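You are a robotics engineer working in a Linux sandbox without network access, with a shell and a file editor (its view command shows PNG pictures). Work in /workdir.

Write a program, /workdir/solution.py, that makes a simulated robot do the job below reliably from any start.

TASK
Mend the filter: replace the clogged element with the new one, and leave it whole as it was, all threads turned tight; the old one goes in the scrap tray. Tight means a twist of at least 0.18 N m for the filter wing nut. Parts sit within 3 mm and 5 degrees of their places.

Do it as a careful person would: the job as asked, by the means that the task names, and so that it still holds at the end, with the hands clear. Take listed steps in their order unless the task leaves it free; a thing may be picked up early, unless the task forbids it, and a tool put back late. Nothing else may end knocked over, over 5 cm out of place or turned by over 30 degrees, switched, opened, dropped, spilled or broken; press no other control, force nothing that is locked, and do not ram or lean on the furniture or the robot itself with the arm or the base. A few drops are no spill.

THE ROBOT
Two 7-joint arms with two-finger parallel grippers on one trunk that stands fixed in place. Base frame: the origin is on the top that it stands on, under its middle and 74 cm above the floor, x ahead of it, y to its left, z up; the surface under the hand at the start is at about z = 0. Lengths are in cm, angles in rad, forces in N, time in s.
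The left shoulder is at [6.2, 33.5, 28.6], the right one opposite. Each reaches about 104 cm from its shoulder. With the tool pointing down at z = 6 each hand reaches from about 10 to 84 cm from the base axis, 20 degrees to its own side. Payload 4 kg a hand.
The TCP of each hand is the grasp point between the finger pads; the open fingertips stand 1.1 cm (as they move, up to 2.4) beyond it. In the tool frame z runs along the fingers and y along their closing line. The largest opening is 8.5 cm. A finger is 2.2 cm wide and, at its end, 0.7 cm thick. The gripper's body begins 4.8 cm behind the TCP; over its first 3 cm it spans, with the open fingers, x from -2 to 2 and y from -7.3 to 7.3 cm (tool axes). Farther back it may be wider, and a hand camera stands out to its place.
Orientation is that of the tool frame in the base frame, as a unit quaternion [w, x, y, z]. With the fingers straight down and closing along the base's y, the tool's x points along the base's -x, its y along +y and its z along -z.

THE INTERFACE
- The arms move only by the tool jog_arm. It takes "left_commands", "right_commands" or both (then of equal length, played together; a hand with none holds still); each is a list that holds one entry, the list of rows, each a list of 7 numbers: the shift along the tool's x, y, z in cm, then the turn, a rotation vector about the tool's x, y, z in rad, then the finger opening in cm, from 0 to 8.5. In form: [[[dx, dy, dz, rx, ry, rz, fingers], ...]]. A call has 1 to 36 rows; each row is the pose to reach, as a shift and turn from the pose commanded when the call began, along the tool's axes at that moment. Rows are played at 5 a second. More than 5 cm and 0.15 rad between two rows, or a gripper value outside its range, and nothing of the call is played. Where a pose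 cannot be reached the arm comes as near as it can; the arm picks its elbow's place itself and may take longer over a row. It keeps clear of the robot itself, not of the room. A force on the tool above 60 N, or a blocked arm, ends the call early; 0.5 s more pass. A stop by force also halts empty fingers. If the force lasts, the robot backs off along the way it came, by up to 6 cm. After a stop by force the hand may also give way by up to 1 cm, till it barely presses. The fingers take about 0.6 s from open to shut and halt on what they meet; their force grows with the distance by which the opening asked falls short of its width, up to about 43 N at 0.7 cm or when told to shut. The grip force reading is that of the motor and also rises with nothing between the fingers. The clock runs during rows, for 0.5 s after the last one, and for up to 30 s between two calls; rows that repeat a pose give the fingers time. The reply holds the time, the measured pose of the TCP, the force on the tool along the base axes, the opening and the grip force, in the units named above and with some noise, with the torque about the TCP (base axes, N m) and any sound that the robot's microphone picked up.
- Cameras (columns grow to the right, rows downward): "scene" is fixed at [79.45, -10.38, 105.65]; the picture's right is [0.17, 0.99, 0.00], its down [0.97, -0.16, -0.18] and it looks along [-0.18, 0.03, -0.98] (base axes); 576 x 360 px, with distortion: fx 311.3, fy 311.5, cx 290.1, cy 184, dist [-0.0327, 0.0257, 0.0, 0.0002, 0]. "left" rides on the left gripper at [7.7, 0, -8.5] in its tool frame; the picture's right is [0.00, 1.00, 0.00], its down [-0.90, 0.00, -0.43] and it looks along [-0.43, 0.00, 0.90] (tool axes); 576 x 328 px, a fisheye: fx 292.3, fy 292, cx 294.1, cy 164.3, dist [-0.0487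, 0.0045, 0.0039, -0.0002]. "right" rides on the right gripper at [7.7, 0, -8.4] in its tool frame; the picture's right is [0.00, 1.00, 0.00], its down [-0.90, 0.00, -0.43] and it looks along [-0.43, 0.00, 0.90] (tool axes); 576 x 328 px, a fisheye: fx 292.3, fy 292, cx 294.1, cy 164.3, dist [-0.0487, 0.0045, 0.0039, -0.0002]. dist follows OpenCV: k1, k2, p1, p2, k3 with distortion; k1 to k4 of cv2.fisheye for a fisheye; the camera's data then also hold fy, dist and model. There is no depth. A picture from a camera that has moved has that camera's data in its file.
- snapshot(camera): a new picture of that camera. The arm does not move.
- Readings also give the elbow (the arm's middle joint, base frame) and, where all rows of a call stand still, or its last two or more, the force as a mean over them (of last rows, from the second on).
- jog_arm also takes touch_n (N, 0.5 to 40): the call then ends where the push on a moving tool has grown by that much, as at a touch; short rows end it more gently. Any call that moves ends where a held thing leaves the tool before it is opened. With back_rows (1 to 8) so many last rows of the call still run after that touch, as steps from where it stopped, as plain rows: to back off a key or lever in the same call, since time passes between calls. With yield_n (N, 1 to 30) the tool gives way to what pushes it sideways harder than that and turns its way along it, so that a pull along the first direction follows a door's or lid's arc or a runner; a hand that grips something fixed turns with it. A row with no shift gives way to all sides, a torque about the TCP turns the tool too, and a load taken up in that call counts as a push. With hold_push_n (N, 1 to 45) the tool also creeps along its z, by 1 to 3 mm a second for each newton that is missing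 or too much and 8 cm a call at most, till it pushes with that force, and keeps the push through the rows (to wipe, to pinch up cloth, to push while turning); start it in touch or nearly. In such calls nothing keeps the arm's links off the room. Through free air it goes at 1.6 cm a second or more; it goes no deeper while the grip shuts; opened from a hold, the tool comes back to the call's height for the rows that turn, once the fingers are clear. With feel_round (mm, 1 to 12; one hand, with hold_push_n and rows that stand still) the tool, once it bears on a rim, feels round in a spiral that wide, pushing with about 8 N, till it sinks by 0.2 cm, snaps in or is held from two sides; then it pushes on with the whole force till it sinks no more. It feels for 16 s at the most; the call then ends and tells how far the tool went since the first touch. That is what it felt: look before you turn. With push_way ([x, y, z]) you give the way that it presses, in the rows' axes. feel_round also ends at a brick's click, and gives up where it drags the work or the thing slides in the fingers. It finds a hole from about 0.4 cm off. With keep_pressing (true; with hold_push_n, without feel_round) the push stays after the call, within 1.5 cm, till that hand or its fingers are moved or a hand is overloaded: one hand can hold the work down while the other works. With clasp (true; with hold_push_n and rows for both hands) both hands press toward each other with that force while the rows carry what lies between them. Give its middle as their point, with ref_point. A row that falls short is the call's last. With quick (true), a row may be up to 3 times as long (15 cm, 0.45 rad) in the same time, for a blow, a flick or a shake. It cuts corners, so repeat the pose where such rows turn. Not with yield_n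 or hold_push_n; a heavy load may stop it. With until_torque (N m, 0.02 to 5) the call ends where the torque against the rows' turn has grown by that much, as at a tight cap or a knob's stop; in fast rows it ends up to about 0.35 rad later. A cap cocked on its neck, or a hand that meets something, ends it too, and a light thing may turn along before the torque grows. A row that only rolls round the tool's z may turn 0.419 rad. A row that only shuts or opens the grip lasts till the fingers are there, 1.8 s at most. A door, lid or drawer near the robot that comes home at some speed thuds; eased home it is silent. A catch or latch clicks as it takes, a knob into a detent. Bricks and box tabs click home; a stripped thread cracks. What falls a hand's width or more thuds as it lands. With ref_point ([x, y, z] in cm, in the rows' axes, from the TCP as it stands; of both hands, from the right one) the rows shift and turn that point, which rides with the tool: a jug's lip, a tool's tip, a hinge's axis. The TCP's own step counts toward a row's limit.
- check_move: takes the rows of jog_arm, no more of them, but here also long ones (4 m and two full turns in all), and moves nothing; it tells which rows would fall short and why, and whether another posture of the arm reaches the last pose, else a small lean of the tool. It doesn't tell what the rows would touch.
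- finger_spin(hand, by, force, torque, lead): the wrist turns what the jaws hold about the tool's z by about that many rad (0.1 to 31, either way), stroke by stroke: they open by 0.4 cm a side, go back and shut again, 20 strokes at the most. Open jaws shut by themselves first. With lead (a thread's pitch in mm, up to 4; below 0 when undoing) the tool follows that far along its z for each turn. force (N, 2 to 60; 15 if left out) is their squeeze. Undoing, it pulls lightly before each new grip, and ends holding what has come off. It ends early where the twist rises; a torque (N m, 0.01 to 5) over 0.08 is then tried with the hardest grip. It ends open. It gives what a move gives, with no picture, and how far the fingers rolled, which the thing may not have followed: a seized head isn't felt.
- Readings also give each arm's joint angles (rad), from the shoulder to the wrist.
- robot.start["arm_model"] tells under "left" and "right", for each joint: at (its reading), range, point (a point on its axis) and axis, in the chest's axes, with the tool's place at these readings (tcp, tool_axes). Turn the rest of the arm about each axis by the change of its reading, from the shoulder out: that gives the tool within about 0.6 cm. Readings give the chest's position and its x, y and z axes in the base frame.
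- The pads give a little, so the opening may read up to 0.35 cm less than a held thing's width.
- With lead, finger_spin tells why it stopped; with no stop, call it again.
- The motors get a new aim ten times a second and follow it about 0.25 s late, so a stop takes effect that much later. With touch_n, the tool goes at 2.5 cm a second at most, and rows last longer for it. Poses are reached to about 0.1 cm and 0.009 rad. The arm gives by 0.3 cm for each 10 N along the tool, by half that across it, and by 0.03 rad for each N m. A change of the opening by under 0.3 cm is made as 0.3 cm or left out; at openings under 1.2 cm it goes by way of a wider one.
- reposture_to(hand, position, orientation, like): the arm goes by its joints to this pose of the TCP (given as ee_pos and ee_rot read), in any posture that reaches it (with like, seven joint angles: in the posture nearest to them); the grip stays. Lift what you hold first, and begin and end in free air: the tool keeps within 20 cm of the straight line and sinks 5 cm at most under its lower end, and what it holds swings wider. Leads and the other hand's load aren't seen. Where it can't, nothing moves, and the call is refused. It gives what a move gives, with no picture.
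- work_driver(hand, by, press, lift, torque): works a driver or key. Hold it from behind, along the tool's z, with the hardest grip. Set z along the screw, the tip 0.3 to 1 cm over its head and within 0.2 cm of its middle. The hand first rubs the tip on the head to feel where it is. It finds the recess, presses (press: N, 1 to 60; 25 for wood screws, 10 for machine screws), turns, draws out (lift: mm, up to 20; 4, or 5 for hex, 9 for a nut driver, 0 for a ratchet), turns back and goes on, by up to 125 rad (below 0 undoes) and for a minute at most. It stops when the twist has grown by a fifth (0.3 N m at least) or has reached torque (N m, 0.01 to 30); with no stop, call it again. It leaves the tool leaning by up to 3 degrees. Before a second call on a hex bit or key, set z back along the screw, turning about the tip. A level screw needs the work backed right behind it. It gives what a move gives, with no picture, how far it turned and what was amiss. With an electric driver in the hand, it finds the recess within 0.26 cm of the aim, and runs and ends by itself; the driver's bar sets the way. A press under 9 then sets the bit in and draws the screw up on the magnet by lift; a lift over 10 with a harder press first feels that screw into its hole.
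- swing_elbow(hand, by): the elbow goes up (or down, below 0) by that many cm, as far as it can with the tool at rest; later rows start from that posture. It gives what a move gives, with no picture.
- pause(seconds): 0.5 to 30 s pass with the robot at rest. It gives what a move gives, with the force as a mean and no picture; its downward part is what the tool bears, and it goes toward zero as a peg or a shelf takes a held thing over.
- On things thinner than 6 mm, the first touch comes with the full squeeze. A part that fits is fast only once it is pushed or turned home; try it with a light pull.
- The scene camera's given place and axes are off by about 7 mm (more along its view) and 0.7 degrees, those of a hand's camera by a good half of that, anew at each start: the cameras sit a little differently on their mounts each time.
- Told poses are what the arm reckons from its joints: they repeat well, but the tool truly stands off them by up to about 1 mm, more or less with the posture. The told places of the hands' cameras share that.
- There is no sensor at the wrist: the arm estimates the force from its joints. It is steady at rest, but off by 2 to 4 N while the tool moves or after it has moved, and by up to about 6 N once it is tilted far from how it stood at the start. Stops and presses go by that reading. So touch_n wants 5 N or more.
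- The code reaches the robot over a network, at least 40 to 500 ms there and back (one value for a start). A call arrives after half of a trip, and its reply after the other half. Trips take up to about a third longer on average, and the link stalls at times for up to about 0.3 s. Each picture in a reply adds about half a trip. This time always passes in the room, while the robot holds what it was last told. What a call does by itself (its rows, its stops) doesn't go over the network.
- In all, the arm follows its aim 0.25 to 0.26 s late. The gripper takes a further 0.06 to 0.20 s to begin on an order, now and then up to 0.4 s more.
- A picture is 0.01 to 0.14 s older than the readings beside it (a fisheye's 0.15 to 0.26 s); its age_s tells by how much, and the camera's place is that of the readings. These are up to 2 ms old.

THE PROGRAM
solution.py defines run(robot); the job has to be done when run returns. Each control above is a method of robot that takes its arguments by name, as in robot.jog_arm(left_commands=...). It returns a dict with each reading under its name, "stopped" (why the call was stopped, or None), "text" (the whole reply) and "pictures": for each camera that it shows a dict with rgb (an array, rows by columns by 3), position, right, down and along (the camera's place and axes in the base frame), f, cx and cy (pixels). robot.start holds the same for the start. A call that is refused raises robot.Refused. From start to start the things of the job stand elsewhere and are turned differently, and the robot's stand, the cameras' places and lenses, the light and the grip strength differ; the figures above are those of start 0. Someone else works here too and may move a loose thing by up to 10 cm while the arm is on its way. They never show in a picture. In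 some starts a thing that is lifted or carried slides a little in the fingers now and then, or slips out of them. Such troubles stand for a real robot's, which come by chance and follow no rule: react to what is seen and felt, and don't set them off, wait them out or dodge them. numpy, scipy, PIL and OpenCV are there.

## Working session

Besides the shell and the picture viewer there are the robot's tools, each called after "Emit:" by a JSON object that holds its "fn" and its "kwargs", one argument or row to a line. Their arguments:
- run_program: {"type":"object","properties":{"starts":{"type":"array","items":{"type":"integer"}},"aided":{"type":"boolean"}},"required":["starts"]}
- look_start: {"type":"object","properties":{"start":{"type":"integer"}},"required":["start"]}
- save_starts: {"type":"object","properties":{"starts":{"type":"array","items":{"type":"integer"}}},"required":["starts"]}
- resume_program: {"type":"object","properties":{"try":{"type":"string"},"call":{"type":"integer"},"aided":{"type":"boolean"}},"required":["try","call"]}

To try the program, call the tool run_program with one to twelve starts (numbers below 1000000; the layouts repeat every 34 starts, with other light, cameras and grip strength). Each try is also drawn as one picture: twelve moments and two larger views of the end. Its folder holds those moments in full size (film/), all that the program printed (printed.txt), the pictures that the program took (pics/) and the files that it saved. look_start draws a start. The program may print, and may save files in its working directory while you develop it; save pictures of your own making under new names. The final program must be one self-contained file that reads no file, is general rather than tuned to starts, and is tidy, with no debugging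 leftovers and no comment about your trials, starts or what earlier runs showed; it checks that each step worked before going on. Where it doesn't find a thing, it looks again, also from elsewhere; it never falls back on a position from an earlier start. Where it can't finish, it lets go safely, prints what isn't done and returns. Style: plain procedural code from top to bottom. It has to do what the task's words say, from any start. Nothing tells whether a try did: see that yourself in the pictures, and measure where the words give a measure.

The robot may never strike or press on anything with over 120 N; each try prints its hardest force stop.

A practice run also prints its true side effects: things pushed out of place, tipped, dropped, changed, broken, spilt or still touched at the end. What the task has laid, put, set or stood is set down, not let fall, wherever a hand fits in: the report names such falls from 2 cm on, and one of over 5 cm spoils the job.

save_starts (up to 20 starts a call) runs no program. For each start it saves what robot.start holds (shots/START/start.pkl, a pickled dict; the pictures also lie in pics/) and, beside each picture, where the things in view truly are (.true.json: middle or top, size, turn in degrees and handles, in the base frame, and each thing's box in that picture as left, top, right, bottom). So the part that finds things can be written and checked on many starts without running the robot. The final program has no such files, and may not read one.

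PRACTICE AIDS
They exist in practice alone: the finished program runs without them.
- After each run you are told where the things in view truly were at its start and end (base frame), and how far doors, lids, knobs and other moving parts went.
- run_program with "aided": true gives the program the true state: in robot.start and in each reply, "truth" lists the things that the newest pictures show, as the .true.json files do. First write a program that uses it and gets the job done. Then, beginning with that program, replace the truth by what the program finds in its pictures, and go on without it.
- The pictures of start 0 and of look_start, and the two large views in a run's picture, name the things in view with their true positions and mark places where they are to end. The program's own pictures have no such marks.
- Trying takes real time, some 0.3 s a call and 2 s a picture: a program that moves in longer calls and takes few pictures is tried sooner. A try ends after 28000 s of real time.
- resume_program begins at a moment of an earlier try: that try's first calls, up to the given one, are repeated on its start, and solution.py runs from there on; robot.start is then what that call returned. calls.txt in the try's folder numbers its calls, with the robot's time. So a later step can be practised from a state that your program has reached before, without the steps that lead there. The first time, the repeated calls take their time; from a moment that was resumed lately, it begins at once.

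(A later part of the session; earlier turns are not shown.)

View /workdir/dev/a.png

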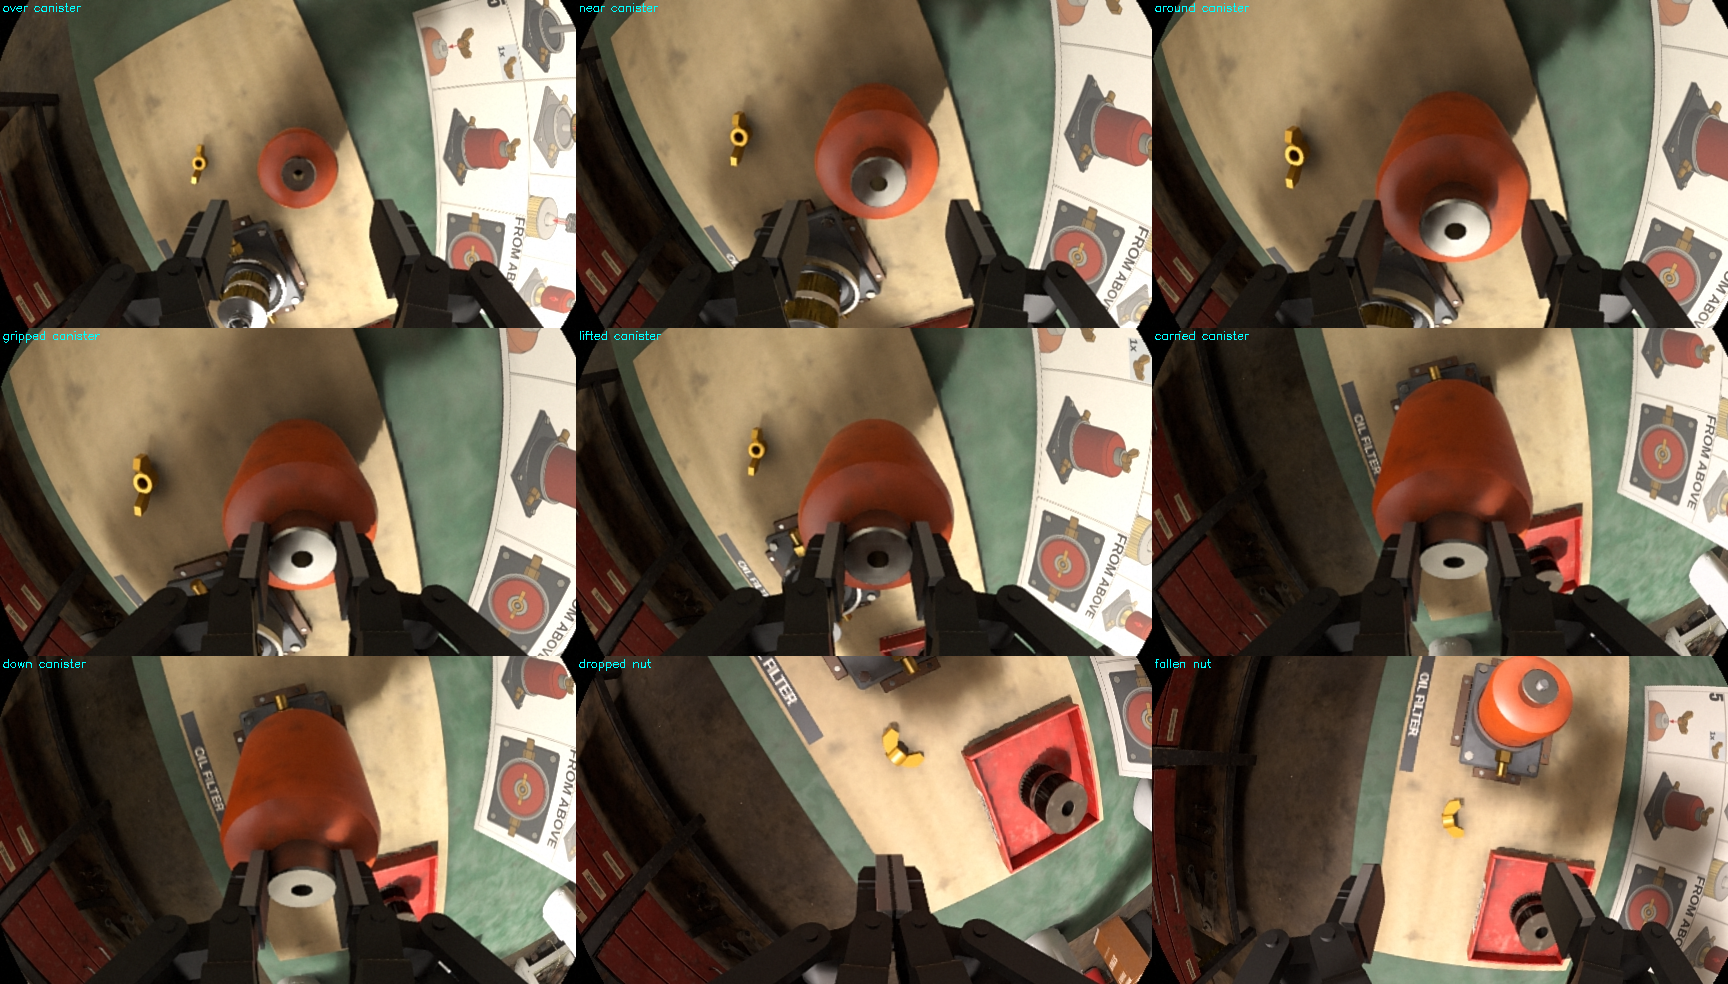

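```bash
cd /workdir; ls; ls dev runs | head -80; cat dev/aided2.py
```

```text
dev
pics
runs
shots
solution.py
start0
dev:
a.png
aided1.py
aided2.py
e1.py
e2.py
e3.py
e4.py
e5.py
e6.py
e7.py
e8.py
e9.py
lib0.py
logs.py
mont.py
sc0.png
sc1.png
sc2.png
slides.py
tab.py
tab.txt

runs:
002_start1
004_start1
005_start1
006_start1
007_start1
008_start1
009_start1
010_start1
011_start1
012_start1
013_start1
014_start1
015_start0
015_start12
016_start19
016_start2
016_start20
016_start22
016_start26
016_start27
016_start3
016_start30
016_start32
016_start4
016_start6
016_start8
import numpy as np, cv2, pickle
from scipy.spatial.transform import Rotation as Rot

SHOULDER = {'left': np.array([6.2, 33.5, 28.6]), 'right': np.array([6.2, -33.5, 28.6])}
BOARD, SEAT, STUD_TOP = 1.5, 5.5, 16.2
PARTS = {
    'nut': dict(width=1.68, hold=2.55, open=5.6, face=1.6, radius=2.3, height=2.3, name='filter wing nut'),
    'canister': dict(width=3.0, hold=11.1, open=6., face=10, radius=3.75, height=10, name='filter canister'),
    'spring': dict(width=2.48, hold=2.55, open=5., face=1.8, radius=1.25, height=1.8, name='filter spring'),
    'old': dict(width=5.2, hold=6.3, open=7.8, face=6.2, radius=2.7, height=6.2, name='clogged element'),
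    'new': dict(width=5.2, hold=6.3, open=7.8, face=6.2, radius=2.7, height=6.2, name='new element')}
now, aim, opening, LOG, TRUE, where = {}, {}, {}, [], {}, {}
class Lost(Exception): pass
def note(r):
    now.update(r)
    for t in r.get('truth', []):
        if 'centre' in t: TRUE[t['name']] = t
    return r
def wrap(a, period=2 * np.pi): return (a + period / 2) % period - period / 2
def measured(hand):
    w, x, y, z = now[hand + '_ee_rot']
    return np.array(now[hand + '_ee_pos'], float), Rot.from_quat([x, y, z, w])
def upright(yaw): return Rot.from_rotvec([0, 0, yaw]) * Rot.from_rotvec([0, np.pi, 0])
def easy_yaw(hand, p): return np.arctan2(p[1] - SHOULDER[hand][1], p[0] - SHOULDER[hand][0]) + np.pi
def yaw_now(hand):
    p, R = aim[hand]; y = R.apply([0, 1, 0])
    guess = easy_yaw(hand, p) + now[hand + '_joint angles'][6] * (1 if hand == 'right' else -1)
    return guess + wrap(np.arctan2(-y[0], y[1]) - guess)
def play(robot, hand, way, **kw):
    p0, R0 = aim[hand]
    rows = [[*R0.inv().apply(p - p0), *(R0.inv() * R).as_rotvec(), opening[hand]] for p, R in way]
    r = note(robot.jog_arm(**{hand + '_commands': [np.array(rows, float).tolist()]}, **kw))
    p, R = measured(hand); p1, R1 = way[-1]
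    k = 1 if r['stopped'] or np.linalg.norm(p - p1) > 0.4 else 0.3
    aim[hand] = p1 + k * (p - p1), R1 * Rot.from_rotvec(k * (R1.inv() * R).as_rotvec())
    extra = [l for l in r['text'].split('\n') if not l.startswith(('left_', 'right_', 'chest', 'clock')) and 'joints allow' not in l and 'force on the tool changed' not in l and 'torque grew' not in l]
    if extra: print('   !!', now['clock'], extra)
    return r
def move(robot, hand, p=None, yaw=None, lean=0., gap=None, step=3., turn=0.14, **kw):
    if gap is not None: opening[hand] = gap
    p0, R0 = aim[hand]; y0 = yaw_now(hand)
    p = p0 if p is None else np.array(p, float)
    yaw = y0 if yaw is None else yaw
    t0 = (upright(y0).inv() * R0).as_rotvec(); t1 = np.array([0, lean, 0.])
    n = int(max(1, np.ceil(np.linalg.norm(p - p0) / step), np.ceil(np.hypot(yaw - y0, np.linalg.norm(t1 - t0)) / turn)))
    way = [(p0 + (p - p0) * u, upright(y0 + (yaw - y0) * u) * Rot.from_rotvec(t0 + (t1 - t0) * u)) for u in np.arange(1, n + 1) / n]
    way.append(way[-1])
    for part in np.array_split(np.arange(n + 1), int(max(np.ceil((n + 1) / 36), np.ceil(abs(yaw - y0) / 2.6)))):
        r = play(robot, hand, [way[i] for i in part], **kw)
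        if r['stopped']: break
    return r['stopped']
def roll(robot, hand, by, rise=0., step=0.35, **kw):
    n = int(np.ceil(abs(by) / step)); us = np.minimum(np.arange(1, n + 2) / n, 1)
    rows = [[0, 0, -rise * u, 0, 0, -by * u, opening[hand]] for u in us]
    r = note(robot.jog_arm(**{hand + '_commands': [np.array(rows, float).tolist()]}, **kw))
    p, R = aim[hand]
    aim[hand] = measured(hand) if r['stopped'] or kw.get('hold_push_n') else (p + [0, 0, rise], R * Rot.from_rotvec([0, 0, -by]))
    return r['stopped']
def fingers(robot, hand, gap):
    opening[hand] = gap
    note(robot.jog_arm(**{hand + '_commands': [[[0, 0, 0, 0, 0, 0, gap]] * 2]}))
    return now[hand + '_finger_gap']
def snap(robot, cam, tag, hand=None):
    r = note(robot.snapshot(camera=cam)); hand = hand or cam
    LOG.append(dict(tag=tag, cam=cam, pic=r['pictures'][cam], truth=r.get('truth'), tcp=now[hand + '_ee_pos'], rot=now[hand + '_ee_rot'], gap=now[hand + '_finger_gap'], t=now['clock']))
def xy(part): return np.array(TRUE[PARTS[part]['name']]['centre'][:2])
def tell(tag, hand, part):
    t = TRUE[PARTS[part]['name']]; p, R = measured(hand)
    print(tag, part, 't', now['clock'], 'tcp', p, 'gap', now[hand + '_finger_gap'], 'rel', np.round(R.inv().apply(np.array(t['centre']) - p), 1), 'true', t['centre'], t['yaw'], 'tilt', t['tilt'])
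def lean_for(hand, q, z):
    d = np.linalg.norm(np.array(q[:2]) - SHOULDER[hand][:2])
    for lean in np.arange(0, 0.8, 0.05):
        if np.hypot(d - 31 * np.sin(lean), z + 31 * np.cos(lean) - 28.6) < 71.5: break
    return lean
def dist(hand, q): return np.linalg.norm(np.array(q[:2]) - SHOULDER[hand][:2])
def rise(robot, hand, z, lean=0.):
    p = aim[hand][0]
    return move(robot, hand, [p[0], p[1], z], lean=lean, step=1.5)
def park(robot, hand):
    p = aim[hand][0]; lean = lean_for(hand, p, 34)
    if p[2] < 33: move(robot, hand, [p[0], p[1], 34], lean=lean)
    q = [30, 48 * np.sign(SHOULDER[hand][1]), 40]
    move(robot, hand, q, easy_yaw(hand, q), gap=8.5)
def overlook(robot, hand, q, tag):
    move(robot, hand, [*q, 26], easy_yaw(hand, q), max(0.3, lean_for(hand, q, 26))); snap(robot, hand, tag)
def wing_yaw(hand, q, off):
    y = np.radians(TRUE['filter wing nut']['yaw']) + off; e = easy_yaw(hand, q)
    return e + wrap(y - e, np.pi)
def pick(robot, hand, part):
    P = PARTS[part]; opening[hand] = P['open']
    overlook(robot, hand, where[part], 'over ' + part); q = xy(part)
    if np.linalg.norm(q - where[part]) > 1: print('MOVED', part, where[part], q)
    lean = lean_for(hand, q, 18)
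    for i in range(4):
        yaw = wing_yaw(hand, q, -0.35) if part == 'nut' else easy_yaw(hand, q)
        if i == 0: move(robot, hand, [*q, 22], yaw, lean_for(hand, q, 22))
        move(robot, hand, [*q, BOARD + P['height'] + 5], yaw, lean); snap(robot, hand, 'near ' + part)
        if np.linalg.norm(xy(part) - q) < 0.3: break
        print('MOVED late', part, q, xy(part)); q = xy(part)
    if TRUE[P['name']]['tilt'] > 10: raise Lost('lying')
    move(robot, hand, [*q, BOARD + P['hold']], yaw, lean, step=1); snap(robot, hand, 'around ' + part)
    fingers(robot, hand, 0); snap(robot, hand, 'gripped ' + part); tell('picked', hand, part)
    return lean
def carry(robot, hand, part, q, z, lean=0., yaw=None):
    yaw = easy_yaw(hand, q) if yaw is None else yaw
    p = aim[hand][0]; s = None
    if p[2] < z - 0.5:
        d = dist(hand, p); pull = min(1, np.sqrt(71.5 ** 2 - (z + 31 * np.cos(lean) - 28.6) ** 2) / (d - 31 * np.sin(lean))) if p[2] < 13 and np.linalg.norm(p[:2] - where['stud']) > 1 else 1
        s = move(robot, hand, [*(SHOULDER[hand][:2] + (p[:2] - SHOULDER[hand][:2]) * pull), z], lean=lean, step=1.5)
    if not s:
        snap(robot, hand, 'lifted ' + part); tell('lifted', hand, part)
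        s = move(robot, hand, [*q, z], yaw, lean, step=2)
    snap(robot, hand, 'carried ' + part); tell('carried', hand, part)
    if s or abs(now[hand + '_finger_gap'] - PARTS[part]['width']) > 0.4:
        print('DROPPED', part, s); note(robot.pause(seconds=2)); snap(robot, 'scene', 'dropped ' + part, hand); snap(robot, hand, 'dropped ' + part); tell('dropped', hand, part)
        opening[hand] = 7; rise(robot, hand, 26); overlook(robot, hand, xy(part), 'fallen ' + part); tell('fallen', hand, part)
        raise Lost(part)
def lower(robot, hand, part, q, foot, lean=0.):
    z = foot + PARTS[part]['hold']
    s = move(robot, hand, [*q, z + 1.2], lean=lean, step=0.5, touch_n=8)
    if s and 'force' not in s: raise Lost(s)
    for i in range(3):
        s = move(robot, hand, [*q, z - 0.5], lean=lean, step=0.12, touch_n=6)
        if measured(hand)[0][2] < z + 0.2: break
    snap(robot, hand, 'down ' + part); tell('down %.2f' % (measured(hand)[0][2] - z), hand, part)
def release(robot, hand, part, lean=0.):
    fingers(robot, hand, PARTS[part]['open']); p = aim[hand][0]
    rise(robot, hand, p[2] + 5, lean); snap(robot, hand, 'left ' + part); tell('released', hand, part)
    where[part] = p[:2]
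    rise(robot, hand, 22, max(lean, lean_for(hand, p, 22)))
def free_spot(hands, part):
    b = TRUE['oil filter parts board']; a = np.radians(b['yaw']); u = np.array([np.cos(a), np.sin(a)]); v = np.array([-u[1], u[0]])
    best = None
    for s in np.arange(-29, 30, 1.):
        for t in np.arange(-10, 9, 1.):
            q = np.array(b['centre'][:2]) + s * u + t * v
            c = [np.linalg.norm(q - where['stud']) - 8, np.linalg.norm(q - where['tray']) - 9.5] + [np.linalg.norm(q - where[k]) - PARTS[k]['radius'] for k in where if k in PARTS and k != part]
            if any(not 30 < dist(h, q) < 64 for h in hands): continue
            score = min(min(c), 8) - 0.05 * np.linalg.norm(q - where['stud'])
            if best is None or score > best[0]: best = score, q
    print('spot', part, best); return best[1]
def job(robot):
    note(robot.start)
    for h in SHOULDER: aim[h] = measured(h); opening[h] = 8.5
    h = 'left'; park(robot, 'right')
    F = where['stud'] = xy('canister'); where['new'] = xy('new')
    opening[h] = 5.6
    move(robot, h, [*F, 32], easy_yaw(h, F), 0.35); snap(robot, h, 'over filter'); snap(robot, 'scene', 'scene', h)
    where['tray'] = np.array(TRUE['scrap tray']['centre'][:2])
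    e = easy_yaw(h, F)
    for z, a in ((27, 0), (27, 1.5), (20.5, 1.5), (20.5, 0), (20.5, -1.5), (27, -1.5)):
        move(robot, h, [*F, z], e + a); snap(robot, h, 'calib')
    y = e - np.pi / 2 + (np.radians(TRUE['filter wing nut']['yaw']) + 0.35 - e + np.pi / 2) % np.pi
    if y > e + 1.2: y -= np.pi
    turned = 0
    move(robot, h, [*F, 21], y)
    while True:
        z = 15.5 + min(0.7, turned / 2 / np.pi * 0.125) + 2.55
        move(robot, h, [*F, z], y); g = fingers(robot, h, 0); by = e + np.pi / 2 - y
        if turned > 11.6 * np.pi: by = np.pi / 2
        roll(robot, h, by, by / 2 / np.pi * 0.125); turned += by
        if turned > 12 * np.pi or by == np.pi / 2: break
        fingers(robot, h, 5.6)
        if turned < 7: snap(robot, h, 'stroke'); tell('undo', h, 'nut')
        roll(robot, h, -np.pi); y = e - np.pi / 2
    snap(robot, h, 'gripped nut')
    q = free_spot([h], 'nut'); carry(robot, h, 'nut', q, 21); lower(robot, h, 'nut', q, BOARD); release(robot, h, 'nut')
    for part, foot in (('canister', SEAT), ('spring', 11.7), ('old', SEAT)):
        P = PARTS[part]
        move(robot, h, [*F, 22], e, gap=P['open']); snap(robot, h, 'stack ' + part)
        move(robot, h, [*F, foot + P['hold']], e, step=1); snap(robot, h, 'around stack ' + part); fingers(robot, h, 0); snap(robot, h, 'gripped ' + part); tell('picked', h, part)
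        q = where['tray'] if part == 'old' else free_spot([h], part)
        carry(robot, h, part, q, 17.3 + P['hold']); lower(robot, h, part, q, 1.9 if part == 'old' else BOARD); release(robot, h, part)
    move(robot, h, [*F, 22], e); snap(robot, h, 'stack bare')
    if dist(h, where['new']) > 67:
        g = min(SHOULDER, key=lambda k: dist(k, where['new']))
        if g != h: park(robot, h); move(robot, g, [*where['new'], 34], easy_yaw(g, where['new']), 0.5)
        lean = pick(robot, g, 'new'); q = free_spot({h, g}, 'new')
        carry(robot, g, 'new', q, 23.6, lean); lower(robot, g, 'new', q, BOARD, lean); release(robot, g, 'new', lean)
        if g != h: park(robot, g); move(robot, h, [*where['new'], 34], easy_yaw(h, where['new']), 0.4)
    for part, foot in (('new', SEAT), ('spring', 11.7), ('canister', SEAT)):
        P = PARTS[part]; lean = pick(robot, h, part)
        carry(robot, h, part, F, 17.3 + P['hold'], lean); lower(robot, h, part, F, foot, lean); release(robot, h, part, lean); del where[part]
    lean = pick(robot, h, 'nut')
    if lean: raise Lost('lean')
    carry(robot, h, 'nut', F, 20.5, yaw=e + np.pi / 2); lower(robot, h, 'nut', F, 16.15)
    zt = measured(h)[0][2]
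    roll(robot, h, -np.pi, step=0.2, hold_push_n=4); z0 = measured(h)[0][2]; f0 = now[h + '_wrist_force'][2]
    p = aim[h][0]; play(robot, h, [(p + [0, 0, d], aim[h][1]) for d in (.15, .3, .45, .45, .45)]); print('pull', zt, z0, measured(h)[0][2] - z0, f0, now[h + '_wrist_force'][2])
    move(robot, h, [*F, z0])
    for i in range(10):
        fingers(robot, h, 5.6)
        if i in (0, 9): snap(robot, h, 'stroke'); tell('screw', h, 'nut')
        roll(robot, h, np.pi); move(robot, h, [*F, max(18.05, z0 - 0.0625 * i)], e + np.pi / 2); fingers(robot, h, 0)
        s = roll(robot, h, -np.pi if i < 9 else -1.5, -0.0625 if i < 9 else 0, until_torque=0.6)
        print('stroke', i, now[h + '_torque'][2], now[h + '_finger_gap'], bool(s))
    T = []
    for i in range(24):
        roll(robot, h, -0.1, step=0.1); T.append(now[h + '_torque'][2]); print('step', i, T[-1], now[h + '_finger_gap'])
        if i > 3 and T[-1] - np.mean(T[:4]) > 0.7: break
    note(robot.pause(seconds=1)); print('held twist', now[h + '_torque'][2])
    fingers(robot, h, 5.6); print('released twist', now[h + '_torque'][2]); rise(robot, h, 23); snap(robot, h, 'end'); tell('end', h, 'nut'); park(robot, h)
import builtins
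OUT = []
def print(*a):
    l = ' '.join(map(str, a)); OUT.append(l)
    if l.startswith(('   !!', 'MOVED', 'DROP', 'LOST', 'fallen')): builtins.print(l[:200])
def run(robot):
    try: job(robot)
    except Lost as e: print('LOST', e)
    finally:
        for l in LOG: l['pic']['rgb'] = cv2.imencode('.png', l['pic']['rgb'])[1]
        open('out.txt', 'w').write('\n'.join(OUT))
        pickle.dump(LOG, open('log.pkl', 'wb'))
```

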